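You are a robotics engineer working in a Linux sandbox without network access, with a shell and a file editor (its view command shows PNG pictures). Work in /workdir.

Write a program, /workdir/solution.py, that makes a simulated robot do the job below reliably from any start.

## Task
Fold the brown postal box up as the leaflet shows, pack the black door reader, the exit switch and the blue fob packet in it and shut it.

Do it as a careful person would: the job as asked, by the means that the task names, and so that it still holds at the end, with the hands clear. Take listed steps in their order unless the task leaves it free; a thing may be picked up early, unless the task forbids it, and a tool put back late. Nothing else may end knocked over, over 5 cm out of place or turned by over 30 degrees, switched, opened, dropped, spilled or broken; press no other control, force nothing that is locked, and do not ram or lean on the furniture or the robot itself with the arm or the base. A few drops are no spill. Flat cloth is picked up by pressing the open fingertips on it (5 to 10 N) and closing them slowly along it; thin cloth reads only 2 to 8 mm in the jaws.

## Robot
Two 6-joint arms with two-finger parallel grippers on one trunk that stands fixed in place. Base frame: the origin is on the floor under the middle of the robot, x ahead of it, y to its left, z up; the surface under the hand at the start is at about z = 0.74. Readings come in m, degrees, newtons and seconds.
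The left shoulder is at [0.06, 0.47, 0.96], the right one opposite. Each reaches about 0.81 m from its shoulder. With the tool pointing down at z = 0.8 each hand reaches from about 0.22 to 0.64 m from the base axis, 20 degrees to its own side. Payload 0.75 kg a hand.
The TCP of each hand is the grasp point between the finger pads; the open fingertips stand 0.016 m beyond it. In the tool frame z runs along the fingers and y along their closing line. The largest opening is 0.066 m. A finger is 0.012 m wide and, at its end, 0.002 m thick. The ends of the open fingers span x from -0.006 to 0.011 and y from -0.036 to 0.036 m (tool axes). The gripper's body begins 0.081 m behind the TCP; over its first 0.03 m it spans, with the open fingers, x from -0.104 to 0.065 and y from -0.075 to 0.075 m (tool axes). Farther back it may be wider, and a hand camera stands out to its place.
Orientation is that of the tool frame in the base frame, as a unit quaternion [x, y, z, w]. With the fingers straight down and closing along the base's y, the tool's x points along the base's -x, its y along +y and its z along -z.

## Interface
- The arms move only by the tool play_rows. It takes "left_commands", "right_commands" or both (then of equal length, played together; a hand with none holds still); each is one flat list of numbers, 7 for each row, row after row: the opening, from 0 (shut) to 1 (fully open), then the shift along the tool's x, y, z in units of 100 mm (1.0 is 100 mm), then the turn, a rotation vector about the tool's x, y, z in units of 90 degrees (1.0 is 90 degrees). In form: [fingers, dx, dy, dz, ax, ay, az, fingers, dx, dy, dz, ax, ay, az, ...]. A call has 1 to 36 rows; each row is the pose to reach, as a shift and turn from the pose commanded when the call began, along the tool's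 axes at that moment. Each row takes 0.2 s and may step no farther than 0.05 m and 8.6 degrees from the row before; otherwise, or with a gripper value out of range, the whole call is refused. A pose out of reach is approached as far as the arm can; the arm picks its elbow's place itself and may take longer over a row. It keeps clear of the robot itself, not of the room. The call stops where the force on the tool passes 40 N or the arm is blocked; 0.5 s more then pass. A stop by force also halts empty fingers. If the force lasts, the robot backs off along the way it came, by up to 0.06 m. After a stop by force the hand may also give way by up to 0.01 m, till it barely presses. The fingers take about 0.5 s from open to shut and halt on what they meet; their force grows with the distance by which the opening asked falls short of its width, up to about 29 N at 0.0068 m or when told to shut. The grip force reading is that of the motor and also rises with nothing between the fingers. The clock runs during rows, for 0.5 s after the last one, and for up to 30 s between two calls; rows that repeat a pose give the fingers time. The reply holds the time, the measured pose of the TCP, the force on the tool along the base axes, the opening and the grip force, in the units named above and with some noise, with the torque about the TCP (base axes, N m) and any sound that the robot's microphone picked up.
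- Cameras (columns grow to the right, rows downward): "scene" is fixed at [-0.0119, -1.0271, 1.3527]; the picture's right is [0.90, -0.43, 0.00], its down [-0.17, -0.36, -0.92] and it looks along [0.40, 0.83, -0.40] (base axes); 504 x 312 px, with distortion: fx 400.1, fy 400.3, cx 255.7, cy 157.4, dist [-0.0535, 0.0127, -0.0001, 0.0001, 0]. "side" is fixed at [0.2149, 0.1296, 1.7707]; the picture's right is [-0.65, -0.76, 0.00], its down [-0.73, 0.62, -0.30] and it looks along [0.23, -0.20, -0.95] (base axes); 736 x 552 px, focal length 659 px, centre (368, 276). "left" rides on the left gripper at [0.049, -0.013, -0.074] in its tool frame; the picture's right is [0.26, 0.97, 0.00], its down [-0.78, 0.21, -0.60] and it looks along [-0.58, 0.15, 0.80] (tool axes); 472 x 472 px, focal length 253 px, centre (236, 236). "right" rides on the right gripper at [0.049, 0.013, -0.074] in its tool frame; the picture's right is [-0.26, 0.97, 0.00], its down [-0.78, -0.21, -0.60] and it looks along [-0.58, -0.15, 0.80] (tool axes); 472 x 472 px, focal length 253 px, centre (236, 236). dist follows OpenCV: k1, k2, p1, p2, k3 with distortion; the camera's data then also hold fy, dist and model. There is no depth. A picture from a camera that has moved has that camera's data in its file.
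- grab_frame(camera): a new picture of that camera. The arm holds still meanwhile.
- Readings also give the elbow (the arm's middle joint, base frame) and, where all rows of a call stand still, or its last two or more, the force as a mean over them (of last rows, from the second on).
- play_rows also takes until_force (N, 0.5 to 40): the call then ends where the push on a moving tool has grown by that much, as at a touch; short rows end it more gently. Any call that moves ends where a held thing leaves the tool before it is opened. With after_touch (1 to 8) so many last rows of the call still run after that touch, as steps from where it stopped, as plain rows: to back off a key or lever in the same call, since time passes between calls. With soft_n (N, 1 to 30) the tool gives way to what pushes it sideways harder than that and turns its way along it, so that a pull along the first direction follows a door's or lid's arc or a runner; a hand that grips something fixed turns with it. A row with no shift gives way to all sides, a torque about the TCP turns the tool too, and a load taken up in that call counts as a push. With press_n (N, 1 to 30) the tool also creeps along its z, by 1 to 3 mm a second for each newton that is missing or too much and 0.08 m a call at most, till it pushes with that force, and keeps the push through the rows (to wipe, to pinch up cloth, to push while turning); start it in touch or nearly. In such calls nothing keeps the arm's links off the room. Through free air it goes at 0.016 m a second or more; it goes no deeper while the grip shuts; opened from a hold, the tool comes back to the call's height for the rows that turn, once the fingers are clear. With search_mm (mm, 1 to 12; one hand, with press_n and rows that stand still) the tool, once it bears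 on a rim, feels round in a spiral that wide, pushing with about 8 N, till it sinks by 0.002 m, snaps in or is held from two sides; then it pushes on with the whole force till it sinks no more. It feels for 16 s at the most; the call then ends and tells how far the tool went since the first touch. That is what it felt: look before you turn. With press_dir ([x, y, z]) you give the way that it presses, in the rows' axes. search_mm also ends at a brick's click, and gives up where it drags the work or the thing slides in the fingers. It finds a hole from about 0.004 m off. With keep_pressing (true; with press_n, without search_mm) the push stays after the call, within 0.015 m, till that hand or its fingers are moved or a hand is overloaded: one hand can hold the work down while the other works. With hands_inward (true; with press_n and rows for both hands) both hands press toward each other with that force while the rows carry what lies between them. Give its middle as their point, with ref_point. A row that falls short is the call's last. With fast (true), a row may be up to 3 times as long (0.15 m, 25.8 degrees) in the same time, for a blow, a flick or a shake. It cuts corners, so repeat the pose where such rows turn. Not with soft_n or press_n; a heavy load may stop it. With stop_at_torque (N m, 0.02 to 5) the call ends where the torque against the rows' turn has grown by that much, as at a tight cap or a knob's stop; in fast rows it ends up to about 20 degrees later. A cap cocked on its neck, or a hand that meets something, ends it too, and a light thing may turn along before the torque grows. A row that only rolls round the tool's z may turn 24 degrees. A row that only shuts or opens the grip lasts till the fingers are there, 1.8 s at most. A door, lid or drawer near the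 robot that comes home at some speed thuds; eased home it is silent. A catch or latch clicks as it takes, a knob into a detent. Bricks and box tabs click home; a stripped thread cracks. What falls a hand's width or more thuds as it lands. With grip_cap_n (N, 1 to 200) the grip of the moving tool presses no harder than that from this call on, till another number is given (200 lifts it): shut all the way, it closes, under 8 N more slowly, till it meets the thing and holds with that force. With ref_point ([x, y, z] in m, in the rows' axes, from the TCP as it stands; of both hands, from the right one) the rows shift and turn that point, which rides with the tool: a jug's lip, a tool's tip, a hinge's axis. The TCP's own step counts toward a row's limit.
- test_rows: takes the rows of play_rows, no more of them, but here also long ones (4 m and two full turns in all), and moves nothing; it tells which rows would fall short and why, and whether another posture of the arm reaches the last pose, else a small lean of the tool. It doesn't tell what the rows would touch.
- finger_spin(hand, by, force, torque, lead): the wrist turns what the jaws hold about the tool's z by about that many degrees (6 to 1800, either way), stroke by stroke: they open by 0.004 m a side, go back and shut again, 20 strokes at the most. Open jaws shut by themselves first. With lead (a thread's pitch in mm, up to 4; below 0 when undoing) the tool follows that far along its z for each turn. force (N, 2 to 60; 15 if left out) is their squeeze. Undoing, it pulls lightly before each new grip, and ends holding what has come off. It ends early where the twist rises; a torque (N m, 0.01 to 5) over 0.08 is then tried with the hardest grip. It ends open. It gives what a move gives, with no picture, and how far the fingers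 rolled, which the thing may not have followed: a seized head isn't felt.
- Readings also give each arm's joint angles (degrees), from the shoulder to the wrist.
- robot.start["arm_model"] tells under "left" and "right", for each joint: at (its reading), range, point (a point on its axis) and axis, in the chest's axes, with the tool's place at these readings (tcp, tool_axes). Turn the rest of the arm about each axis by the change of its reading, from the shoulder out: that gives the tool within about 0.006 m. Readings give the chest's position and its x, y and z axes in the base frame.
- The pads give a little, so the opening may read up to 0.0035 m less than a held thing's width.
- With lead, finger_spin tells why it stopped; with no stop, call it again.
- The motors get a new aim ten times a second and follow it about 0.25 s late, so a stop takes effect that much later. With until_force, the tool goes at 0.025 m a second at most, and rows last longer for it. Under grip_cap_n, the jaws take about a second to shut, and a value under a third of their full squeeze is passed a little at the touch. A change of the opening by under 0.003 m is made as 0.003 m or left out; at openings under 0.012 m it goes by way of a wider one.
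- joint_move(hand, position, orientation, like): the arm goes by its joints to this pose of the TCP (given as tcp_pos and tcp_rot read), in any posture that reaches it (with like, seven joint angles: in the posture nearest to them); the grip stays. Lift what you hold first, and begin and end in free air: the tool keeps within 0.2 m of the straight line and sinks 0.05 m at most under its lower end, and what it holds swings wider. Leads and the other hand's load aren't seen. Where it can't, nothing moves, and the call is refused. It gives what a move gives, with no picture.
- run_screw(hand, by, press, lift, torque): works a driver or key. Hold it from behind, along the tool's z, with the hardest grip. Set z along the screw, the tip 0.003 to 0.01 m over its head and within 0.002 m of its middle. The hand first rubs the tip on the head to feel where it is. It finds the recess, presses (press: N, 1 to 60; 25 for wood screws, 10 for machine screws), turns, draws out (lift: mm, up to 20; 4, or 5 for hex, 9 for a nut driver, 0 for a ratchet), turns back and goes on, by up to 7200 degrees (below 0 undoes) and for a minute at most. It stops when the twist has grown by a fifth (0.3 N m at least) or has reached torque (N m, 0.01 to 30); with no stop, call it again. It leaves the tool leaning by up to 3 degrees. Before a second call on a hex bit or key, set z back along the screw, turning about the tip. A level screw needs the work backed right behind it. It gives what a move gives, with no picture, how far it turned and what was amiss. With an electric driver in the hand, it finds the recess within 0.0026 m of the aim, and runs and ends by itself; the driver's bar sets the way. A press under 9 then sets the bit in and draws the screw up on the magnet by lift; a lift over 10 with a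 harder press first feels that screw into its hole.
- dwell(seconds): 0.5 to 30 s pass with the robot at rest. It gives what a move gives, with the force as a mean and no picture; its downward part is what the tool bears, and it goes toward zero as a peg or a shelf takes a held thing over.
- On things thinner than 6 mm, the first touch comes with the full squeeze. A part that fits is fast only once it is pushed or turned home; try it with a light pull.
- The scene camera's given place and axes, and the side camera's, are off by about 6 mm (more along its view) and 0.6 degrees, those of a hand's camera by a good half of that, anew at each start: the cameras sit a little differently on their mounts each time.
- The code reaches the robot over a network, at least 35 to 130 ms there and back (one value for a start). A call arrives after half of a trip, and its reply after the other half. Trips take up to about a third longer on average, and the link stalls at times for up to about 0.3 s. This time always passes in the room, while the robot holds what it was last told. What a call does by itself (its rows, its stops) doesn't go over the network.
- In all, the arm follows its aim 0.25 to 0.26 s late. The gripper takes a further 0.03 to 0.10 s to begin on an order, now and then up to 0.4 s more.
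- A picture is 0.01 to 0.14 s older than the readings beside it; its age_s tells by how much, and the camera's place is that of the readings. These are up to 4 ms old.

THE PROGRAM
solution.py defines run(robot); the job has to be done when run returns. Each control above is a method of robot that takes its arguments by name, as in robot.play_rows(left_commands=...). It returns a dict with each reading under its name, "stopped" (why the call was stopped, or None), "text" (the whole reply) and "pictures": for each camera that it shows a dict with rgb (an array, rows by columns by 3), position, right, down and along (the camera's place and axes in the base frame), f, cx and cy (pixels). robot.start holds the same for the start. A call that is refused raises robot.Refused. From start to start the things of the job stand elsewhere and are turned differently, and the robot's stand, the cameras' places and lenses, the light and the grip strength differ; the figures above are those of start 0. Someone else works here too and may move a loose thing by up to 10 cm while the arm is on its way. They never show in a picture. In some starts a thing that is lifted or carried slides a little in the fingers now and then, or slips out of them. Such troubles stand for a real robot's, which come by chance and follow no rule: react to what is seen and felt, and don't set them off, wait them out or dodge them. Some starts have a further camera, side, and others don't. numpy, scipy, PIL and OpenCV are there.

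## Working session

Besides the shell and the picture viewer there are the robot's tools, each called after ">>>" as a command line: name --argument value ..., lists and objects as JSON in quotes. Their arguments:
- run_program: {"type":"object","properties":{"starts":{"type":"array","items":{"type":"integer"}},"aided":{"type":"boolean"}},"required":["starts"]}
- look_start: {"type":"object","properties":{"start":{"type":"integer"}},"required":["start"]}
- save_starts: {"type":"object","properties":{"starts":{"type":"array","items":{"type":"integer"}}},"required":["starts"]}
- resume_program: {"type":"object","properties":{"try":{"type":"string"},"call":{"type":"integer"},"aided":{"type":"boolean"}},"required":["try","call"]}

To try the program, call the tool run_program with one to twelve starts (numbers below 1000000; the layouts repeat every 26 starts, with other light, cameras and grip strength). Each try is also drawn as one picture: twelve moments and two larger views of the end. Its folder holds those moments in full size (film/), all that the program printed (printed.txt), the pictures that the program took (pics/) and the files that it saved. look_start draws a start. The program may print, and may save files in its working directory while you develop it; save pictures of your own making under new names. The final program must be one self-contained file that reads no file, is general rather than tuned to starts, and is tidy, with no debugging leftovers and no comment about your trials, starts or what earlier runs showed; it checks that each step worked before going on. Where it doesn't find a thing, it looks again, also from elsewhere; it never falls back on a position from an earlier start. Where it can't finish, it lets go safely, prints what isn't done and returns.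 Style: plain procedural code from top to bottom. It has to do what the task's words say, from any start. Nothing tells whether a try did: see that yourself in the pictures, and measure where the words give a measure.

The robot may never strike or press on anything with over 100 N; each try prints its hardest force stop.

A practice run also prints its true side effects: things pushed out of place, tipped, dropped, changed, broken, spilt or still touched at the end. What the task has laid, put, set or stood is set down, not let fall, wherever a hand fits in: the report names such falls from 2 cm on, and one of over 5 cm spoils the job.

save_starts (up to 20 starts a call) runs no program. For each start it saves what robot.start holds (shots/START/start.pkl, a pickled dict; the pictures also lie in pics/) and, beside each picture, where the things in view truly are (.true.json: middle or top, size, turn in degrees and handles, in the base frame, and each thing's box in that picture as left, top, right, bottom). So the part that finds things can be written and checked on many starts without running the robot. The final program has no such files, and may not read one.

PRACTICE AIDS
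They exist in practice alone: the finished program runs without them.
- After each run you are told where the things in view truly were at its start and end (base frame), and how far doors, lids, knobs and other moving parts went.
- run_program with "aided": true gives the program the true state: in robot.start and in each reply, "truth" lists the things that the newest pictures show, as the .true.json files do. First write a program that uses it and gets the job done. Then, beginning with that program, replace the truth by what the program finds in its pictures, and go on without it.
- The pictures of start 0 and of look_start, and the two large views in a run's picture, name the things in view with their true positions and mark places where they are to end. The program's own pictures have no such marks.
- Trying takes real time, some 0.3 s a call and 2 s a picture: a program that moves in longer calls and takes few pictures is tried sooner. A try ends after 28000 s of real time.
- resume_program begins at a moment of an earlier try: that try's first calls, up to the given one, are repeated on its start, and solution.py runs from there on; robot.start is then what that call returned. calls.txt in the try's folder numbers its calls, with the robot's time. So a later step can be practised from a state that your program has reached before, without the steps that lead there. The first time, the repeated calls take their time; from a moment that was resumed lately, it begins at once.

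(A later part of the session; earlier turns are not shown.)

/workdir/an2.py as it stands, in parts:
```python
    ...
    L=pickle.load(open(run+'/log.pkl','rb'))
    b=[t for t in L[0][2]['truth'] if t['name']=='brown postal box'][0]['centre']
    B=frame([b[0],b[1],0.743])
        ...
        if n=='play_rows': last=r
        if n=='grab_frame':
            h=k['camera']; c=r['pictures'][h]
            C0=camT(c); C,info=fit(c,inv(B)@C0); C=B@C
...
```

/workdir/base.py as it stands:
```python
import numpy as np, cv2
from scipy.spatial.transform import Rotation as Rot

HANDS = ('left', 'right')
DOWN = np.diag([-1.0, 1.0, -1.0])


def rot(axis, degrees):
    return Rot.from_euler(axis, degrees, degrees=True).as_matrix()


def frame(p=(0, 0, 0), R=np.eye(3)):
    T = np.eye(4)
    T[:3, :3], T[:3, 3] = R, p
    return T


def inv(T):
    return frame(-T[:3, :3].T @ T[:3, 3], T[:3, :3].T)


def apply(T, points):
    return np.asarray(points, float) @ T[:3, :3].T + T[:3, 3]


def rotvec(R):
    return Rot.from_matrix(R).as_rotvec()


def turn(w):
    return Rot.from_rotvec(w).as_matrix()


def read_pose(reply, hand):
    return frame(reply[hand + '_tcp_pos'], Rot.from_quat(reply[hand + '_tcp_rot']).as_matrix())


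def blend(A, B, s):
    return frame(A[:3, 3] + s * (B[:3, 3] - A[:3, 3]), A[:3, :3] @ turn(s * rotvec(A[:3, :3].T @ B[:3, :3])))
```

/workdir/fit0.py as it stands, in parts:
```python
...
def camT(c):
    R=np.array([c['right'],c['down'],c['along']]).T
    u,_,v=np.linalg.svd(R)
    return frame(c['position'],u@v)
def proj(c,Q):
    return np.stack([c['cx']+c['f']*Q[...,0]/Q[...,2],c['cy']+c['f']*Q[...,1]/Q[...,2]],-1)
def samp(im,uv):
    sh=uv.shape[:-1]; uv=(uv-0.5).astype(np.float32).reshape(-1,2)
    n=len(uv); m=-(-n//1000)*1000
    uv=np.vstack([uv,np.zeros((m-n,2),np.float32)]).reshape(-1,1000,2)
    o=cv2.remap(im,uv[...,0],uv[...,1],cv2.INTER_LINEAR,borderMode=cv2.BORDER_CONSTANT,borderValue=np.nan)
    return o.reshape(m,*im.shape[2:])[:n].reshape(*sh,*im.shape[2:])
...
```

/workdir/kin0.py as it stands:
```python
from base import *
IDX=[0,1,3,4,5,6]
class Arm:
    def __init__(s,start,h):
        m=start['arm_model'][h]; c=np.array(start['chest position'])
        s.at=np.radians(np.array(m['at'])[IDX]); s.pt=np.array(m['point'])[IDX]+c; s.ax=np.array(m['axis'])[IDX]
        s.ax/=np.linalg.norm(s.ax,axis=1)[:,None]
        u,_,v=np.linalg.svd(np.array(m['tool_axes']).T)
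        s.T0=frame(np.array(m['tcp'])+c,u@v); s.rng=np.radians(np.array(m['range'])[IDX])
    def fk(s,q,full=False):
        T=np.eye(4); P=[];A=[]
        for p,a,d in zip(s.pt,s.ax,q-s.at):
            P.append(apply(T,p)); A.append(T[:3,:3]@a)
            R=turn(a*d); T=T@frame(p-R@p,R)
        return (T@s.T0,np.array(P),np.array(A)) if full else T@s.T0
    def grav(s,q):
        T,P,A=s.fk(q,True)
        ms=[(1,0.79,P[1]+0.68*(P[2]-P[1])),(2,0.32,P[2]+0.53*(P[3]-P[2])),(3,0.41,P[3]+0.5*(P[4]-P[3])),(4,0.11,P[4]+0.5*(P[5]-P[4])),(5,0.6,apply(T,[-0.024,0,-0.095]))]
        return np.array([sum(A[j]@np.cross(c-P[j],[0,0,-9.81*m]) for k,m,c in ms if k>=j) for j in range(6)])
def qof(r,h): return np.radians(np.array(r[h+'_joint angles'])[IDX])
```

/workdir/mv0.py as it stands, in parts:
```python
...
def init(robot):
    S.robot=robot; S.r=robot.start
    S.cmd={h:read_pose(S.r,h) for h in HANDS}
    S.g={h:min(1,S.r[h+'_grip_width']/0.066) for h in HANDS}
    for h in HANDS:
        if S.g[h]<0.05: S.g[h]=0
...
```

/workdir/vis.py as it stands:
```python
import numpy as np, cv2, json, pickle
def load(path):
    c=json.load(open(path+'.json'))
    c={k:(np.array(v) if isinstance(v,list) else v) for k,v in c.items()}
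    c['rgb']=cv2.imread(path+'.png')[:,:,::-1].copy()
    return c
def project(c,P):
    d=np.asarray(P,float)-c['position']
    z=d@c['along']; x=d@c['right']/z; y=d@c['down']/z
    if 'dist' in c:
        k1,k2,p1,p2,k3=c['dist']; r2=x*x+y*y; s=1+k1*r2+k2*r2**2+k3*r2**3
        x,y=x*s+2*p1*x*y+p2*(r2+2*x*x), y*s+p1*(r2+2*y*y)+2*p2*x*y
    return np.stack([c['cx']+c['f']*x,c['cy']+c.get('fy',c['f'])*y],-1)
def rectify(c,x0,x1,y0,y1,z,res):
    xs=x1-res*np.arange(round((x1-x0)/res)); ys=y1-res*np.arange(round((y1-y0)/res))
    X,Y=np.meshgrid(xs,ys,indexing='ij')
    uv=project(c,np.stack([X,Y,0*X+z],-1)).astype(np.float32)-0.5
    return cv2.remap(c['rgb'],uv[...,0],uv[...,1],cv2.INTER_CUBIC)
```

View /workdir/pics/t.png

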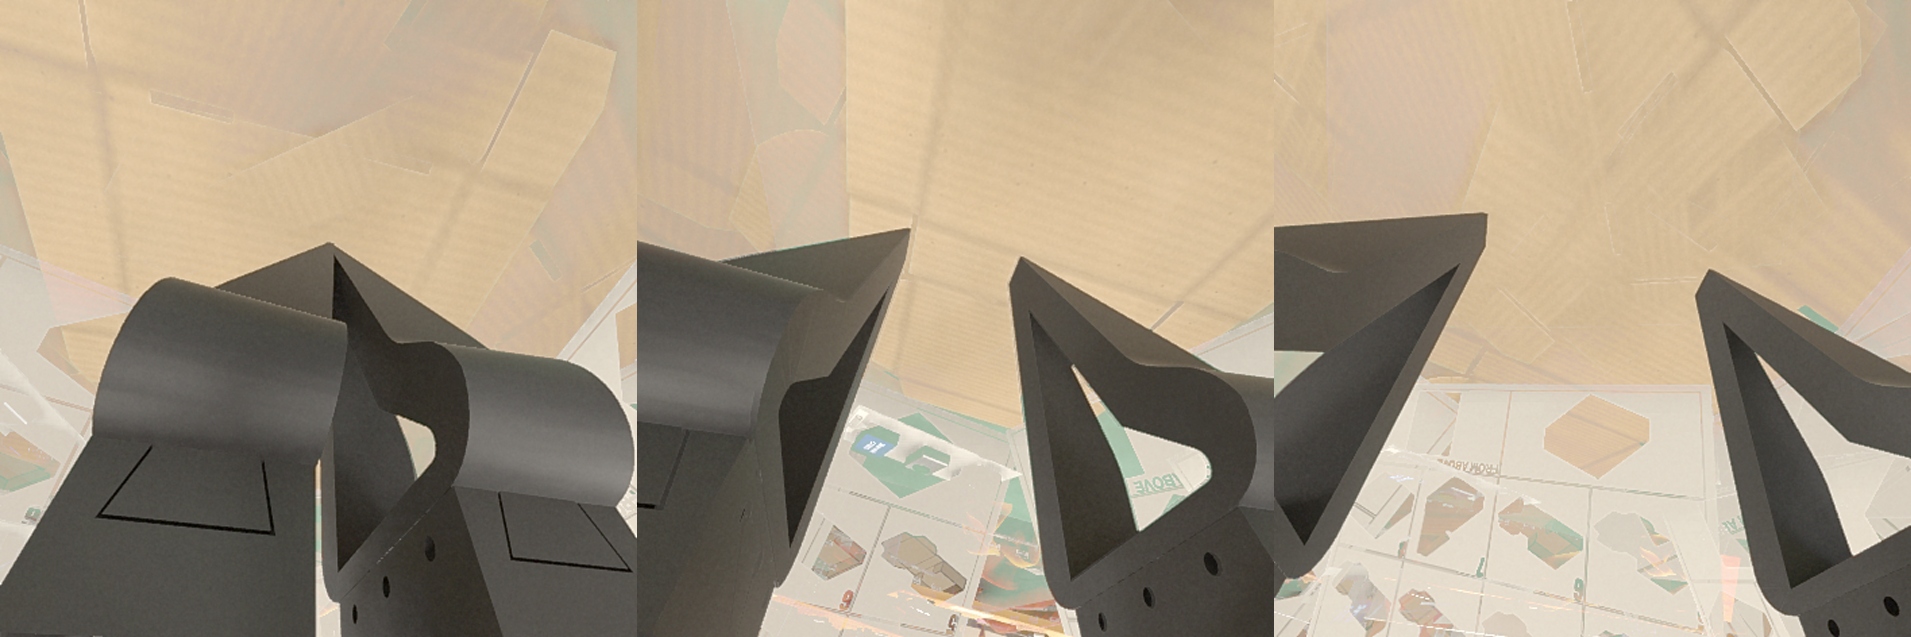

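```bash
cd /workdir; cat >> kin0.py <<'EOF'
def ik(A,T,q):
    q=q.copy()
    for i in range(30):
        F,P,X=A.fk(q,True)
        e=np.r_[(T-F)[:3,3],rotvec(T[:3,:3]@F[:3,:3].T)]
        if np.abs(e).max()<1e-6: break
        J=np.vstack([np.cross(X,F[:3,3]-P).T,X.T])
        q+=np.clip(np.linalg.solve(J.T@J+1e-7*np.eye(6),J.T@e),-.3,.3)
    return q
EOF
cat > an3.py <<'EOF'
import pickle,sys
from kin0 import *
np.set_printoptions(precision=2,suppress=True,linewidth=170)
for run in sys.argv[1:]:
    L=pickle.load(open(run+'/log.pkl','rb'))
    A={h:Arm(L[0][2],h) for h in HANDS}; prev={h:qof(L[0][2],h) for h in HANDS}
    for n,k,r in L:
        if n=='play_rows': last=r; hs=[h for h in HANDS if h+'_commands' in k]
        if n=='note':
            for h in hs:
                q=qof(last,h); qc=ik(A[h],r[h],q)
                print(h[0],'move',np.degrees(q-prev[h]).round(0),'lag',np.degrees(q-qc),'F',last[h+'_wrist_force']); prev[h]=q
print(A['left'].pt,A['left'].ax,np.degrees(A['left'].at))
EOF
python3 an3.py runs/004_start9
```

```text
r move [-10. -20.  28.   0.  -9. -10.] lag [ 0.07  0.59 -0.42  0.19  0.09 -0.08] F [1.9, 0.1, 0.2]
l move [-14.  -9.  35. -13. -33.   9.] lag [ 0.24  0.4   0.14  0.7  -0.29 -0.42] F [1.3, -1.9, -0.5]
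l move [-13.  -5.   5.  27.  -1. -76.] lag [ 0.2   0.44  0.4   0.89 -0.35 -0.44] F [1.4, -1.6, -0.6]
l move [ 26.  19. -21. -26.   0.  84.] lag [-0.13 -0.67  0.89 -0.07 -0.66 -0.12] F [-1.5, 3.1, 0.9]
l move [  2. -10.  24.  -2.  -9. -74.] lag [-0.25  0.53 -0.26 -0.25 -0.11  0.59] F [1.9, -2.1, -0.2]
l move [-29.  -8.   0.  30.   8.  42.] lag [ 0.17  0.84  0.46  0.9  -0.01 -1.18] F [-0.5, -0.6, -1.1]
l move [  17.   10.  -14.    0.    8. -100.] lag [-0.36 -0.41  0.25  0.12  0.2  -0.13] F [-1.1, 2.7, 0.1]
l move [  7. -12.  18.  -8. -10.  62.] lag [-0.35  0.37 -0.19  0.32 -0.39 -0.43] F [1.2, -1.9, -0.5]
l move [-12.   2.  11.  10. -15. -56.] lag [ 0.49 -0.7  -0.29  0.35 -0.12 -0.07] F [0.4, -0.6, 1.5]
l move [  6.  17. -49.  -8.  34.  28.] lag [-0.39 -0.28  0.23  0.39  0.08 -0.43] F [-2.0, 2.5, -0.2]
l move [ -7.  -5.  17. -12.  -9. -32.] lag [ 0.38  1.11 -0.89  0.56  0.34  0.14] F [2.2, -1.2, -0.7]
l move [ 10.  -6.   9. -12.  -2.  27.] lag [-0.12  0.79 -0.6   0.41  0.08 -0.34] F [2.6, -2.3, -0.5]
l move [ -8.  -6.  16.  15. -19.  83.] lag [ 0.3   0.42 -0.29  0.86 -0.15 -0.96] F [1.4, -0.8, -0.6]
l move [  8.   1.  -3.   9.   9. -22.] lag [-0.13 -0.56  0.57  0.08 -0.38  0.09] F [-1.8, 0.9, 0.7]
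l move [  7.  11. -18. -25.   6. -31.] lag [-0.33 -0.44  0.19  0.28  0.08  0.  ] F [-1.2, 2.1, -0.5]
l move [-39. -40.  19.  15.  24.  15.] lag [-0.04  0.3   0.95  0.79 -0.7  -0.69] F [0.4, 0.3, -1.7]
l move [ 0. -0.  0.  0.  0.  0.] lag [-0.04  0.2   0.95  0.89 -0.6  -0.69] F [-0.2, -1.1, -1.3]
r move [ 52.  38. -21. -35. -45.  86.] lag [-0.18 -0.02  0.62 -0.74  0.5   0.15] F [-1.4, -3.8, 0.3]
r move [-11.  17. -14.  41.  12. -77.] lag [ 0.2  -0.05  0.42 -0.86  0.01  0.77] F [-1.3, -3.9, 0.7]
r move [ -2.   7. -20. -16.   6. -55.] lag [ 0.34  0.22 -0.06 -0.63  0.86  0.42] F [-2.5, -3.3, 1.0]
r move [-16. -18.  40.  33. -23. -43.] lag [ 0.09  1.16 -0.5  -0.59  0.32  0.44] F [2.7, 3.2, -1.0]
r move [ 29. -14.  10. -66.  -2.  75.] lag [-0.01  1.18  0.12 -2.04  0.19  1.38] F [1.3, 0.5, -0.5]
r move [-19.   3. -15.  44.  28. -15.] lag [ 0.23 -0.38  0.67 -0.6  -0.11  0.3 ] F [-2.2, -2.9, -0.4]
r move [ 21.   8.  -1. -31. -25.   7.] lag [-0.19 -0.39  0.87 -0.86  0.32  0.1 ] F [-0.7, -2.6, 0.5]
r move [-14.   5.  -9.   9.  19.  50.] lag [ 0.12 -0.16  0.41 -0.55  0.06 -0.22] F [-1.8, -2.3, 0.7]
r move [  3.  -4.  18.  32. -35. -80.] lag [-0.48  1.07 -0.37 -2.45  0.12  1.99] F [1.5, 2.5, -0.8]
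r move [  8.   1. -14. -29.  11.  26.] lag [-0.3  -0.17  0.57 -1.86  0.37  1.05] F [-1.3, -3.3, 1.0]
r move [ -8.  16. -23.   7.  23.  62.] lag [ 0.2  -0.13  0.58 -0.88 -0.09 -0.16] F [-2.5, -4.4, 0.0]
r move [ -0. -13.  25.  33.  -6. -40.] lag [-0.24  1.29 -0.25 -1.27 -0.28  0.89] F [1.8, 1.8, -1.5]
r move [ 10.  15. -23. -24.  13. -51.] lag [-0.38  0.06  0.53 -0.82 -0.02  0.7 ] F [-1.6, -4.6, 0.6]
r move [-21. -27.  47.  26. -33.  11.] lag [ 0.26  0.95 -0.33 -1.56 -0.    1.13] F [2.6, 1.9, -1.4]
r move [-30. -35.   2. -23.  58.  46.] lag [ 0.27 -0.01  1.18  0.19 -0.71 -0.28] F [-0.5, -0.4, -1.7]
[[0.06 0.47 0.91]
 [0.06 0.47 0.96]
 [0.17 0.32 1.2 ]
 [0.29 0.16 1.18]
 [0.35 0.08 1.17]
 [0.34 0.08 1.07]] [[ 0.    0.   -1.  ]
 [ 0.81  0.59  0.  ]
 [ 0.81  0.59  0.  ]
 [-0.59  0.8   0.1 ]
 [ 0.81  0.59  0.  ]
 [ 0.01 -0.02  1.  ]] [53.88 26.35 69.59 -0.07 85.35 53.71]
```

```bash
cd /workdir; cat > an4.py <<'EOF'
import pickle,sys
from fit0 import *
from scipy.optimize import least_squares
np.set_printoptions(precision=2,suppress=True,linewidth=170)
obs=[] # (group, cam, X tool->cam, width)
for s in range(26):
    d=pickle.load(open(f'shots/{s}/start.pkl','rb'))
    for h in HANDS:
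        c=d['pictures'][h]; obs.append(((s,h),c,inv(read_pose(d,h))@camT(c),0.066))
for h in HANDS: print(h,np.mean([o[2] for o in obs if o[0][1]==h],0)*1000, np.std([o[2][:3,3] for o in obs if o[0][1]==h],0)*1000)
print({o[1]['f'] for o in obs})
for s,run in ((4,'runs/004_start4'),(9,'runs/004_start9')):
    for n,k,r in pickle.load(open(run+'/log.pkl','rb')):
        if n=='play_rows': last=r
        if n=='grab_frame':
            h=k['camera']; c=r['pictures'][h]; w=last[h+'_grip_width']
            if w>0.01: obs.append(((s,h),c,inv(read_pose(last,h))@camT(c),w))
groups=sorted({o[0] for o in obs})
def segs(m,w):
    V1,V2=m[:3],m[3:6]; out=[]
    for sg in (1,-1):
        f=lambda p:(p+[0,w/2,0])*[1,sg,1]
        E1=np.array([m[6],m[7],-1]); E2=np.array([m[8],m[9],-1])
        for (a,b,ts,k) in ((V1,V1+E1*0.025,np.linspace(0.1,1,10),1),(V1,V2,np.linspace(0.25,0.75,5),-1),(V2,V2+E2*0.025,np.linspace(0.1,1,10),-1)):
            for t in ts: out.append((f(a+(b-a)*t),f(a+(b-a)*(t+0.01)),k*sg))
    return [np.array(x) for x in zip(*out)]
def pix(o,m,x):
    g,c,X,w=o; W=inv(X@frame(x[:3],turn(x[3:])))
    a,b,k=segs(m,w); u=proj(c,apply(W,a)); t=proj(c,apply(W,b))-u
    n=np.stack([t[:,1],-t[:,0]],1)*k[:,None]; return u,n/np.linalg.norm(n,axis=1)[:,None]
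m=np.array([0.006,0,0.016,-0.006,0,0.016,0.3,0.35,-0.1,0]); X={g:np.zeros(6) for g in groups}
for rng in (22,12,6,3,2):
    M=[]
    for o in obs:
        u,n=pix(o,m,X[o[0]]); G=cv2.GaussianBlur(o[1]['rgb'].astype(np.float32).max(2),(0,0),0.6)
        s=np.arange(-rng-1,rng+1.1,0.5); v=samp(G,u[:,None]+s[None,:,None]*n[:,None])
        g=np.nan_to_num(v[:,4:]-v[:,:-4])*(np.nan_to_num(v[:,:-4])<75); s=s[2:-2]; j=np.clip(g.argmax(1),1,len(s)-2); i=np.arange(len(j))
        g=np.nan_to_num(v[:,4:]-v[:,:-4])
        a,b,d=g[i,j-1],g[i,j],g[i,j+1]; off=s[j]+0.5*np.clip(0.5*(a-d)/(a-2*b+d-1e-9),-1,1)
        M.append((u+n*off[:,None],b>30))
    def r1(o,Mi,m,x):
        u,n=pix(o,m,x); return ((Mi[0]-u)*n).sum(1)[Mi[1]]
    from scipy.sparse import lil_matrix
    def res(p):
        m=p[:10]; xs=p[10:].reshape(-1,6)
        return np.r_[np.concatenate([r1(o,Mi,m,xs[groups.index(o[0])]) for o,Mi in zip(obs,M)])/(0.2+rng/10),(xs/[.003,.003,.003,.005,.005,.005]).ravel()*0.7]
    p=np.r_[m,np.ravel([X[g] for g in groups])]
    sp=lil_matrix((len(res(p)),len(p))); a=0
    for o,Mi in zip(obs,M):
        k=Mi[1].sum(); sp[a:a+k,:10]=1; j=10+6*groups.index(o[0]); sp[a:a+k,j:j+6]=1; a+=k
    for j in range(10,len(p)): sp[a,j]=1; a+=1
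    for it in range(4):
        from scipy.optimize._numdiff import approx_derivative
        r=res(p); J=approx_derivative(res,p,method='2-point',abs_step=1e-6,sparsity=sp).toarray()
        w=1/(1+r*r); w[-6*len(groups):]=1
        p=p-np.linalg.solve((J*w[:,None]).T@J+1e-3*np.eye(len(p)),(J*w[:,None]).T@r)
    m=p[:10]; X=dict(zip(groups,p[10:].reshape(-1,6)))
    print(rng,m[:6]*1000,m[6:],np.median(np.abs(res(p)))*(0.2+rng/10),np.std(list(X.values()),0)*1000,np.mean(list(X.values()),0)*1000)
for g in ((4,'left'),(4,'right'),(9,'left'),(9,'right')): print(g,X[g][:3]*1000,np.degrees(X[g][3:]))
im=[]
for o in (obs[0],obs[1],obs[55]):
    I=cv2.resize(o[1]['rgb'][...,::-1],None,fx=2,fy=2); u,n=pix(o,m,X[o[0]])
    for a,b in zip(u,n): cv2.line(I,tuple((a*2).astype(int)),tuple((a*2+b*5).astype(int)),(0,0,255))
    im.append(I[250:600,150:800])
cv2.imwrite('pics/t.png',np.hstack(im))
EOF
time python3 an4.py
```

```text
left [[ 256.44 -775.63 -576.75   48.81]
 [ 966.56  205.85  152.92  -12.88]
 [   0.12 -596.68  802.48  -73.54]
 [   0.      0.      0.   1000.  ]] [0.55 0.52 0.15]
right [[-256.17 -775.38 -577.2    48.5 ]
 [ 966.63 -205.78 -152.56   12.74]
 [  -0.48 -597.02  802.23  -74.41]
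 [   0.      0.      0.   1000.  ]] [0.52 0.49 0.16]
{253.0}
22 [ 6.83  0.57 22.31 -3.01  0.8  15.89] [ 0.21  0.43 -0.35  0.09] 0.3031593246840747 [2.25 1.72 3.36 0.7  1.1  2.46] [-0.14 -0.11 -0.1   0.06  0.07  0.17]
12 [ 7.81  0.97 18.97 -2.22  0.6  18.08] [ 0.2   0.45 -0.35  0.1 ] 0.21239223305198981 [2.28 1.66 3.46 0.93 1.72 3.32] [-0.15 -0.12 -0.13 -0.01  0.12  0.  ]
6 [ 7.96  0.91 18.79 -2.04  0.51 17.73] [ 0.2   0.43 -0.35  0.09] 0.1767089992480451 [2.27 1.64 3.46 1.67 2.48 3.78] [-0.14 -0.13 -0.19 -0.12 -0.01 -0.02]
3 [ 8.09  0.86 18.57 -1.92  0.47 17.57] [ 0.21  0.42 -0.35  0.09] 0.1522871143105215 [2.26 1.62 3.46 2.45 3.47 3.95] [-0.13 -0.15 -0.26 -0.25 -0.06 -0.06]
2 [ 8.12  0.84 18.46 -1.86  0.44 17.43] [ 0.21  0.42 -0.35  0.09] 0.13530242311466598 [2.24 1.61 3.46 2.72 3.88 4.05] [-0.14 -0.14 -0.29 -0.29 -0.   -0.03]
(4, 'left') [1.31 2.6  2.77] [ 0.12 -0.22 -0.22]
(4, 'right') [-0.06 -4.5   2.66] [ 0.33 -0.51  0.01]
(9, 'left') [-1.7   1.15 -1.5 ] [-0.22  0.6   0.17]
(9, 'right') [ 2.68 -2.16 -4.37] [ 0.08 -0.13  0.47]
real	0m17.845s
user	0m20.059s
sys	0m0.188s
```

View /workdir/pics/t.png

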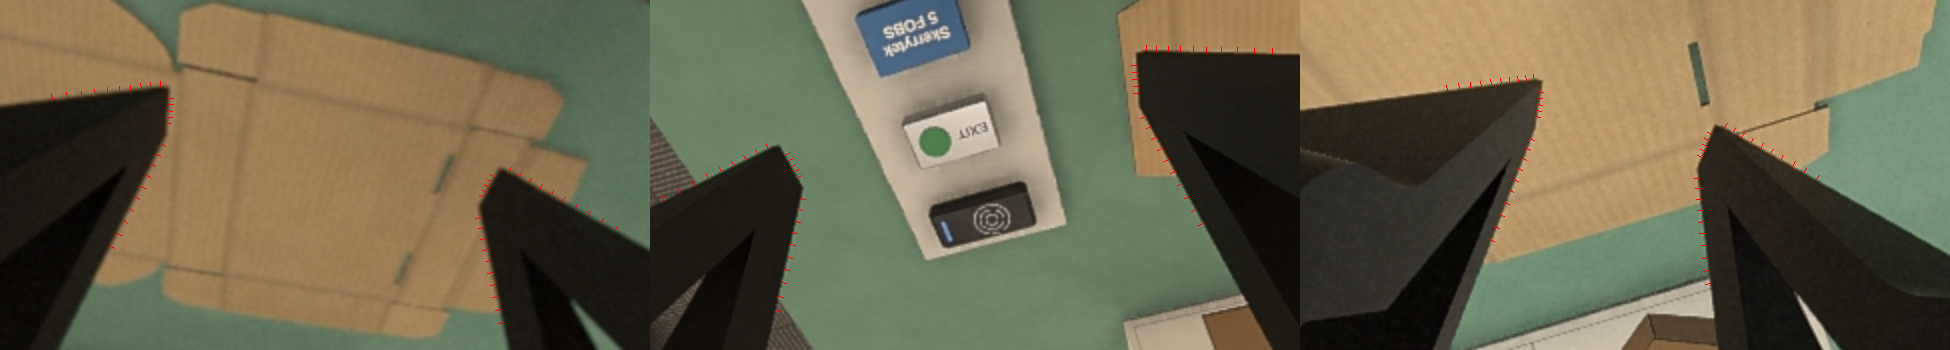

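```bash
cd /workdir; python3 - <<'EOF'
import pickle,re
L=pickle.load(open('runs/004_start4/log.pkl','rb'))
seen=set()
for n,k,r in L:
    if n=='play_rows':
        ex=[l for l in r['text'].split('\n') if not re.match(r'(left|right)[_ ]|chest|clock',l)]
        if ex: print(r['clock'],r['stopped'],ex, r['right_tcp_pos'],r['right_elbow'])
EOF
```

```text
69.3 stopped in row 4 (right hand): the arm was blocked (arm near the robot's body); the commanded pose is now the measured one ['stops so far: 1', "stopped in row 4 (right hand): the arm was blocked (arm near the robot's body); the commanded pose is now the measured one"] [0.2304, -0.0625, 0.8482] [0.102, -0.3462, 1.2369]
72.2 None ['stops so far: 1'] [0.2985, -0.3103, 0.9559] [0.0341, -0.4899, 1.2639]
```

```bash
cd /workdir; python3 - <<'EOF'
from vis import *
ims=[]
for s in range(26):
    T={t['name']:t for t in json.load(open(f'shots/{s}/pics/000_side.true.json'))['things']}
    b=T['brown postal box']['centre']
    c=load(f'shots/{s}/pics/000_side')
    im=rectify(c,0.05,0.95,-0.6,0.55,0.74,0.003)[...,::-1].copy()
    for x in np.arange(0.1,0.95,0.1):
        v=int((0.95-x)/0.003); cv2.line(im,(0,v),(8,v),(0,255,255))
    for y in np.arange(-0.5,0.55,0.1):
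        u=int((0.55-y)/0.003); cv2.line(im,(u,292),(u,300),(0,255,255) if abs(y)>0.01 else (0,0,255))
    cv2.putText(im,f'{s} {b[0]},{b[1]}',(12,15),0,0.5,(0,255,255),1)
    ims.append(im)
ims=ims[:25]
cv2.imwrite('pics/t.png',np.vstack([np.hstack(ims[i:i+5]) for i in range(0,25,5)]))
EOF
```

```text
(no output)
```

View /workdir/pics/t.png

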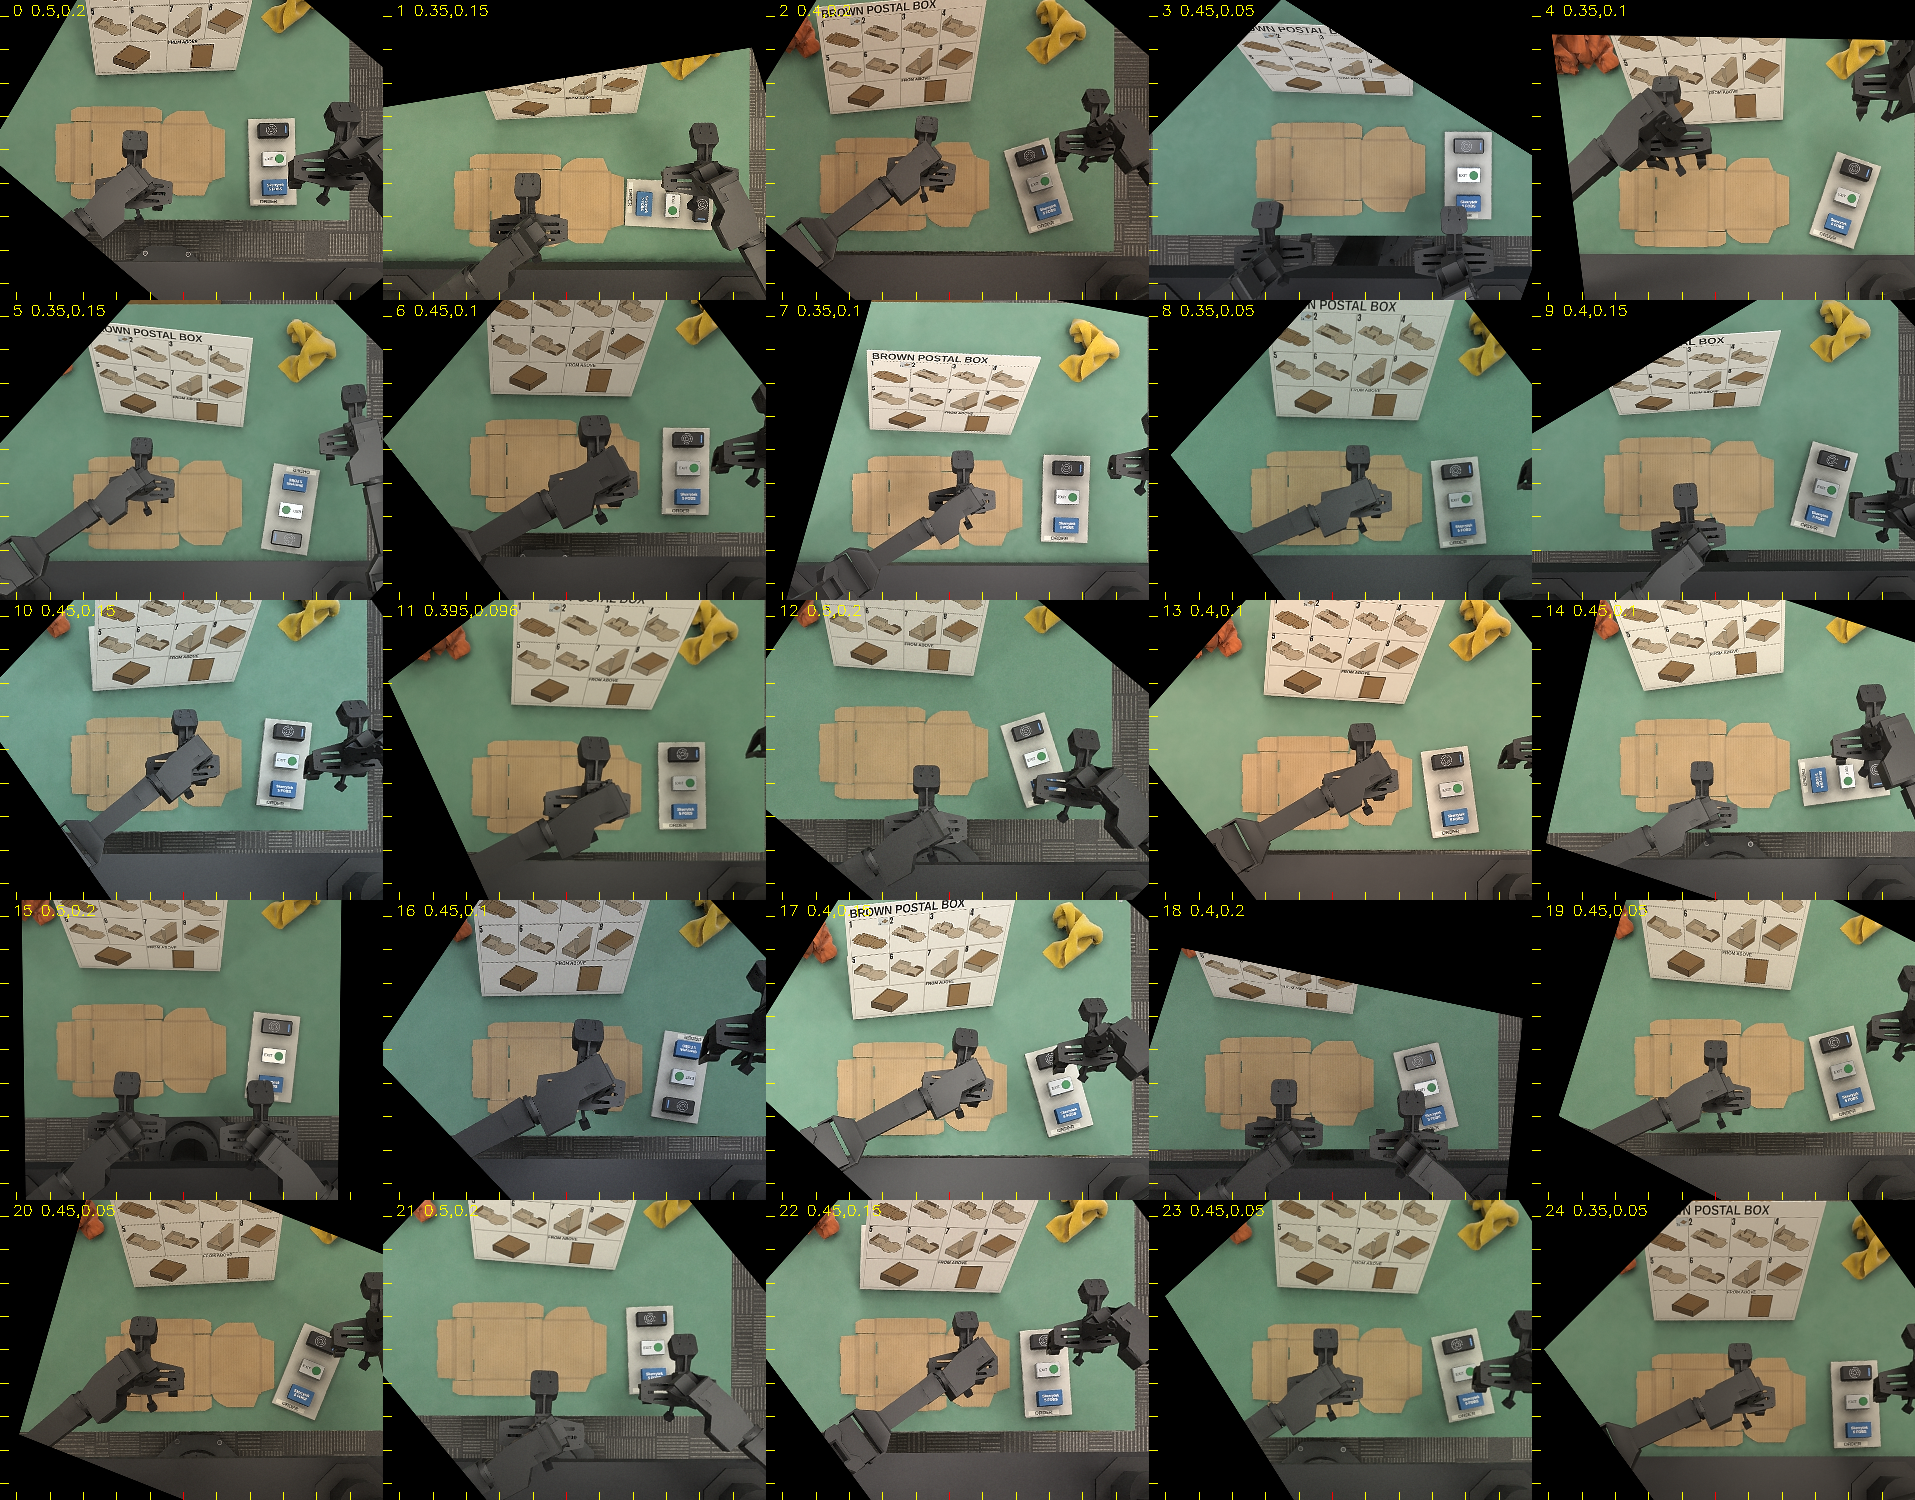

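```bash
cd /workdir; mkdir -p src; cat > src/a_base.py <<'EOF'
from types import SimpleNamespace

import cv2
import numpy as np
from scipy.spatial.transform import Rotation

HANDS = ('left', 'right')
JOINTS = [0, 1, 3, 4, 5, 6]
DOWN = np.diag([-1.0, 1.0, -1.0])
MM = 0.001
TABLE = 0.74
CARD = 3 * MM
JAWS = 0.066

job = SimpleNamespace()
arms = {}


class Trouble(Exception):
    """A step of the job could not be done."""


# ---------------------------------------------------------------- geometry

def turn(vector):
    return cv2.Rodrigues(np.array(vector, float))[0]


def rotvec(R):
    return Rotation.from_matrix(R).as_rotvec()


def rot(axis, degrees):
    return turn(np.eye(3)['xyz'.index(axis)] * np.radians(degrees))


def frame(p=(0, 0, 0), R=np.eye(3)):
    T = np.eye(4)
    T[:3, :3], T[:3, 3] = R, p
    return T


def inv(T):
    return frame(-T[:3, :3].T @ T[:3, 3], T[:3, :3].T)


def apply(T, points):
    return np.asarray(points, float) @ T[:3, :3].T + T[:3, 3]


def nudge(twist):
    return frame(twist[:3], turn(twist[3:]))


def twist_of(T):
    return np.r_[T[:3, 3], rotvec(T[:3, :3])]


def hinge(point, axis, radians):
    R = turn(np.asarray(axis, float) * radians)
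    return frame(point - R @ point, R)


def blend(A, B, share):
    R = A[:3, :3] @ turn(share * rotvec(A[:3, :3].T @ B[:3, :3]))
    return frame(A[:3, 3] + share * (B[:3, 3] - A[:3, 3]), R)


def unit(v):
    v = np.asarray(v, float)
    return v / np.linalg.norm(v, axis=-1, keepdims=True)


def squared_up(R):
    u, _, v = np.linalg.svd(R)
    return u @ v


def cross(a, b):
    return a[..., [1, 2, 0]] * b[..., [2, 0, 1]] - a[..., [2, 0, 1]] * b[..., [1, 2, 0]]

EOF
cat > src/b_arm.py <<'EOF'

# ---------------------------------------------------------------- arms

def set_up_arms(start):
    for hand in HANDS:
        model, chest = start['arm_model'][hand], np.array(start['chest position'])
        arms[hand] = SimpleNamespace(
            at=np.radians(model['at'])[JOINTS], limits=np.radians(model['range'])[JOINTS],
            points=np.array(model['point'])[JOINTS] + chest, axes=unit(np.array(model['axis'])[JOINTS]),
            tool=frame(model['tcp'] + chest, squared_up(np.transpose(model['tool_axes']))),
            offsets=np.zeros(6), mount=np.zeros(6), grip=1.0, bias=np.zeros(6))
    take_readings(start)
    for arm in arms.values():
        arm.sent, arm.aim_q, arm.aim = arm.read, arm.q.copy(), arm.pose


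def forward(arm, q):
    """Tool pose and Jacobian at these joint angles."""
    T, points, axes = np.eye(4), np.empty((6, 3)), np.empty((6, 3))
    for j in range(6):
        points[j], axes[j] = apply(T, arm.points[j]), T[:3, :3] @ arm.axes[j]
        T = T @ hinge(arm.points[j], arm.axes[j], q[j] - arm.at[j])
    T = T @ arm.tool
    return T, np.vstack([cross(axes, T[:3, 3] - points).T, axes.T])


def solve(arm, T, q):
    """Joint angles near q that give the pose T, and the error that is left."""
    for _ in range(25):
        reached, J = forward(arm, q)
        error = np.r_[T[:3, 3] - reached[:3, 3], rotvec(T[:3, :3] @ reached[:3, :3].T)]
        if np.abs(error).max() < 2e-5:
            break
        step = np.linalg.solve(J.T @ J + 1e-6 * np.eye(6), J.T @ error)
        q = q + step * min(1, 0.4 / np.abs(step).max())
    return q, np.abs(error).max()


def take_readings(reply):
    job.reply = reply
    for hand, arm in arms.items():
        arm.read = frame(reply[hand + '_tcp_pos'], Rotation.from_quat(reply[hand + '_tcp_rot']).as_matrix())
        arm.q = np.radians(reply[hand + '_joint angles'])[JOINTS]
        reached, J = forward(arm, arm.q)
        arm.q[:3] += np.linalg.solve(J[:3, :3], arm.read[:3, 3] - reached[:3, 3])
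        arm.pose = forward(arm, arm.q + arm.offsets)[0]
        arm.width = reply[hand + '_grip_width']
        arm.force = np.array(reply[hand + '_wrist_force'])


def send(rows, **options):
    """Plays rows of (joint angles, opening) for one hand or both."""
    commands = {}
    for hand, steps in rows.items():
        arm, flat = arms[hand], []
        back = inv(arm.sent)
        for q, grip in steps:
            arm.sent, arm.grip = forward(arm, q)[0], grip
            step = twist_of(back @ arm.sent)
            flat += [np.clip(grip, 0, 1), *step[:3] * 10, *step[3:] / (np.pi / 2)]
        commands[hand + '_commands'] = [float(v) for v in flat]
    reply = job.robot.play_rows(**commands, **options)
    take_readings(reply)
    if reply['stopped']:
        for hand in rows:
            arm = arms[hand]
            arm.sent, arm.aim_q, arm.aim = arm.read, arm.q.copy(), arm.pose
    return reply

EOF
cat > src/dev.py <<'EOF'

import pickle, time
np.set_printoptions(precision=1,suppress=True,linewidth=170)
class Log:
    def __init__(s,robot):
        s.r=robot; s.log=[('start',{},robot.start)]; s.start=robot.start; s.Refused=robot.Refused; s.n=globals().get('N0',0)
    def __getattr__(s,n):
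        f=getattr(s.r,n)
        def g(**k):
            r=f(**k); s.n+=1; s.log.append((n,k,r)); return r
        return g
    def note(s,tag,**k): s.log.append(('note',tag,k))
    def save(s): pickle.dump(s.log,open('log.pkl','wb'))
def truth(r=None):
    return {t['name'].replace('brown postal box','').strip():t for t in (r or job.reply).get('truth',[])}
OUT=[]
def say(*a):
    s=' '.join(str(x) for x in a); OUT.append(f'[{job.robot.n}] '+s)
def mark(tag):
    st=pickle.dumps(({k:v for k,v in vars(job).items() if k not in('robot','reply','shots')},arms))
    job.robot.note('mark',name=tag,n=job.robot.n,state=st); say('MARK',tag)
def restore(robot):
    import base64
    j,a=pickle.loads(base64.b64decode(STATE)); vars(job).update(j); arms.update(a); job.reply=robot.start; job.shots=[]
def run(robot):
    L=Log(robot); job.robot=L
    try:
        if 'STATE' in globals(): restore(L)
        main(L)
    except Exception:
        import traceback; say(traceback.format_exc()); print('EXC')
    finally:
        L.save(); open('out.txt','w').write('\n'.join(OUT)+'\n')
EOF
cat > e2.py <<'EOF'
def main(robot):
    set_up_arms(robot.start)
    for h,sg in (('left',1),('right',-1)):
        a=arms[h]
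        q1,e=solve(a,frame([0.4,sg*0.12,0.8],DOWN),a.q)
        send({h:[(a.q+(q1-a.q)*s,1) for s in np.linspace(0,1,20)[1:]]})
        for d in [0]*2+list(np.arange(1,9)*0.25)+list(2-np.arange(1,17)*0.25)+[2,2,-2,-2]:
            send({h:[(q1+np.radians(d),1)]})
            say(h,d,np.degrees(a.q-q1).round(2).tolist(),a.force)
        send({h:[(q1+(a.at-q1)*s,1) for s in np.linspace(0,1,20)[1:]]})
EOF
cat src/a_base.py src/b_arm.py src/dev.py e2.py > solution.py
```

```text
(no output)
```

>>> run_program --starts '[9]'

```text
start 9: the program ran to its end; ended at 26 s after 28 calls; force stops 0; side effects: none; picture: runs/005_start9/film.png
truly, at the start (base frame, m): brown postal box middle [0.4, 0.15, 0.741], turned -180.0 degrees; black door reader middle [0.469, -0.346, 0.757], turned -106.0 degrees; brown postal box inside top [0.4, 0.148, 0.743], turned -180.0 degrees; exit switch middle [0.387, -0.323, 0.757], turned -106.0 degrees; blue fob packet middle [0.307, -0.301, 0.756], turned -106.0 degrees; brown postal box back wall middle [0.4, 0.044, 0.741], turned to -0.0 degrees (shut 90.0, open 0.0); brown postal box right back ear middle [0.285, 0.044, 0.741], turned to 0.0 degrees (shut 90.0, open 0.0); brown postal box right side middle [0.284, 0.15, 0.741], turned to 0.0 degrees (shut 90.0, open 0.0); brown postal box lid middle [0.4, -0.057, 0.741], turned to 0.0 degrees (shut 90.0, open 0.0); brown postal box right lid wing middle [0.295, -0.06, 0.741], turned to 0.0 degrees (shut 90.0, open 0.0); order board middle [0.382, -0.322, 0.744], turned -106.0 degrees; brown postal box left back ear middle [0.515, 0.044, 0.741], turned to 0.0 degrees (shut 90.0, open 0.0); brown postal box front wall middle [0.4, 0.255, 0.741], turned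 to -0.0 degrees (shut 90.0, open 0.0); brown postal box right front ear middle [0.284, 0.257, 0.741], turned to -0.0 degrees (shut 90.0, open 0.0); brown postal box left side middle [0.516, 0.15, 0.741], turned to 0.0 degrees (shut 90.0, open 0.0); brown postal box wall top middle [0.4, 0.283, 0.741], turned to -0.0 degrees (shut 90.0, open 0.0)
truly, at the end (base frame, m): brown postal box middle [0.4, 0.15, 0.741], turned -180.0 degrees; black door reader middle [0.469, -0.346, 0.757], turned -106.0 degrees; brown postal box inside top [0.4, 0.148, 0.743], turned -180.0 degrees; exit switch middle [0.387, -0.323, 0.757], turned -106.0 degrees; blue fob packet middle [0.307, -0.301, 0.756], turned -106.0 degrees; brown postal box back wall middle [0.4, 0.044, 0.741], turned to -0.0 degrees (shut 90.0, open 0.0); brown postal box left side middle [0.516, 0.15, 0.741], turned to 0.0 degrees (shut 90.0, open 0.0); brown postal box left back ear middle [0.515, 0.044, 0.741], turned to 0.0 degrees (shut 90.0, open 0.0); brown postal box front wall middle [0.4, 0.255, 0.741], turned to -0.0 degrees (shut 90.0, open 0.0); brown postal box right side middle [0.284, 0.15, 0.741], turned to 0.0 degrees (shut 90.0, open 0.0); brown postal box right back ear middle [0.285, 0.044, 0.741], turned to 0.0 degrees (shut 90.0, open 0.0); brown postal box left front ear middle [0.516, 0.257, 0.741], turned to -0.0 degrees (shut 90.0, open 0.0); brown postal box wall top middle [0.4, 0.283, 0.741], turned to -0.0 degrees (shut 90.0, open 0.0); brown postal box lid middle [0.4, -0.057, 0.741], turned to 0.0 degrees (shut 90.0, open 0.0); brown postal box inner wall middle [0.4, 0.31, 0.741], turned to 0.0 degrees (shut 90.0, open 0.0); brown postal box left lid wing middle [0.505, -0.06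, 0.741], turned to 0.0 degrees (shut 90.0, open 0.0)
truly, parts that move: brown postal box back wall turns from 90 (shut) to 0 (open) degrees: -0 at the start, -0 to -0 on the way, -0 at the end; brown postal box right back ear turns from 90 (shut) to 0 (open) degrees: 0 at the start, 0 to 0 on the way, 0 at the end; brown postal box right side turns from 90 (shut) to 0 (open) degrees: 0 at the start, 0 to 0 on the way, 0 at the end; brown postal box lid turns from 90 (shut) to 0 (open) degrees: 0 at the start, 0 to 0 on the way, 0 at the end; brown postal box right lid wing turns from 90 (shut) to 0 (open) degrees: 0 at the start, 0 to 0 on the way, 0 at the end; brown postal box left back ear turns from 90 (shut) to 0 (open) degrees: 0 at the start, 0 to 0 on the way, 0 at the end; brown postal box front wall turns from 90 (shut) to 0 (open) degrees: -0 at the start, -0 to -0 on the way, -0 at the end; brown postal box right front ear turns from 90 (shut) to 0 (open) degrees: -0 at the start, -0 to -0 on the way, -0 at the end
EXC
```

```bash
cd /workdir; cat runs/005_start9/out.txt | cut -c1-200
```

```text
[2] left 0 [0.38, -0.36, -0.81, 0.16, 0.69, -0.06] [ 0.6 -1.1  0.8]
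[3] left 0 [0.35, -0.38, -0.72, 0.26, 0.59, -0.06] [ 0.7 -0.7  0.7]
[4] left 0.25 [0.36, -0.34, -0.0, 0.26, 0.09, 0.14] [0.  0.1 0.8]
[5] left 0.5 [0.34, -0.05, 0.11, 0.66, 0.39, 0.24] [ 0.6 -0.1  0.9]
[6] left 0.75 [0.58, 0.09, 0.54, 0.76, 0.49, 0.64] [0.6 0.4 1.1]
[7] left 1.0 [0.61, 0.38, 0.76, 1.26, 0.79, 0.64] [0.3 0.9 0.7]
[8] left 1.25 [1.01, 0.6, 1.08, 1.26, 1.09, 1.14] [0.  1.1 1.3]
[9] left 1.5 [1.42, 0.91, 1.16, 1.26, 1.39, 1.74] [ 0.3 -0.2  0.4]
[10] left 1.75 [1.5, 1.06, 1.4, 1.76, 1.49, 1.74] [-0.2 -0.3  2. ]
[11] left 2.0 [1.67, 1.39, 1.69, 2.16, 1.69, 1.84] [ 0.5 -0.1  1.2]
[12] left 1.75 [1.68, 1.39, 1.74, 2.06, 1.69, 1.84] [-0.6  0.5  0.7]
[13] left 1.5 [1.66, 1.43, 1.67, 1.66, 1.69, 1.74] [-1.7  1.  -0.4]
[14] left 1.25 [1.71, 1.43, 1.59, 1.56, 1.09, 1.64] [-1.   0.7 -0.6]
[15] left 1.0 [1.34, 1.4, 1.53, 1.46, 0.89, 0.74] [-0.9  0.4 -1. ]
[16] left 0.75 [1.26, 1.37, 0.99, 0.96, 0.99, 0.64] [-0.3  0.1 -1.3]
[17] left 0.5 [0.87, 1.35, 0.92, 0.76, 0.59, 0.64] [-1.1 -0.2 -2. ]
[18] left 0.25 [0.68, 1.21, 0.5, 0.36, 0.39, 0.44] [ 1.1 -0.4 -1.2]
[19] left 0.0 [0.51, 0.95, 0.43, 0.16, -0.01, 0.14] [-0.5 -0.2 -1.6]
[20] left -0.25 [0.22, 0.66, -0.1, -0.04, -0.11, -0.26] [ 1.2 -1.9 -0.7]
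[21] left -0.5 [-0.03, 0.31, -0.21, -0.24, -0.71, -0.36] [ 0.8 -0.3  0. ]
[22] left -0.75 [-0.29, 0.2, -0.31, -0.44, -0.91, -0.76] [-0.2 -1.  -2.5]
[23] left -1.0 [-0.63, 0.07, -0.73, -0.54, -0.81, -1.16] [-0.1 -0.9 -1.4]
[24] left -1.25 [-0.98, -0.27, -1.01, -0.64, -1.21, -1.56] [ 1.1 -1.5 -1.1]
[25] left -1.5 [-1.14, -0.47, -1.1, -0.84, -1.31, -1.76] [ 0.1  1.1 -1.1]
[26] left -1.75 [-1.35, -0.89, -1.11, -1.24, -1.81, -1.76] [-0.1  0.4 -2.9]
[27] left -2.0 [-1.47, -0.97, -1.71, -1.84, -1.81, -1.96] [ 0.1 -0.1 -1.5]
[27] Traceback (most recent call last):
  File "solution.py", line 179, in run
    main(L)
    ~~~~^^^
  File "solution.py", line 191, in main
    send({h:[(q1+np.radians(d),1)]})
    ~~~~^^^^^^^^^^^^^^^^^^^^^^^^^^^^
  File "solution.py", line 143, in send
    reply = job.robot.play_rows(**commands, **options)
  File "solution.py", line 160, in g
    r=f(**k); s.n+=1; s.log.append((n,k,r)); return r
           ~~~~~~~~~~~~^^
Refused: row 1 steps farther than a row can; nothing moved
```

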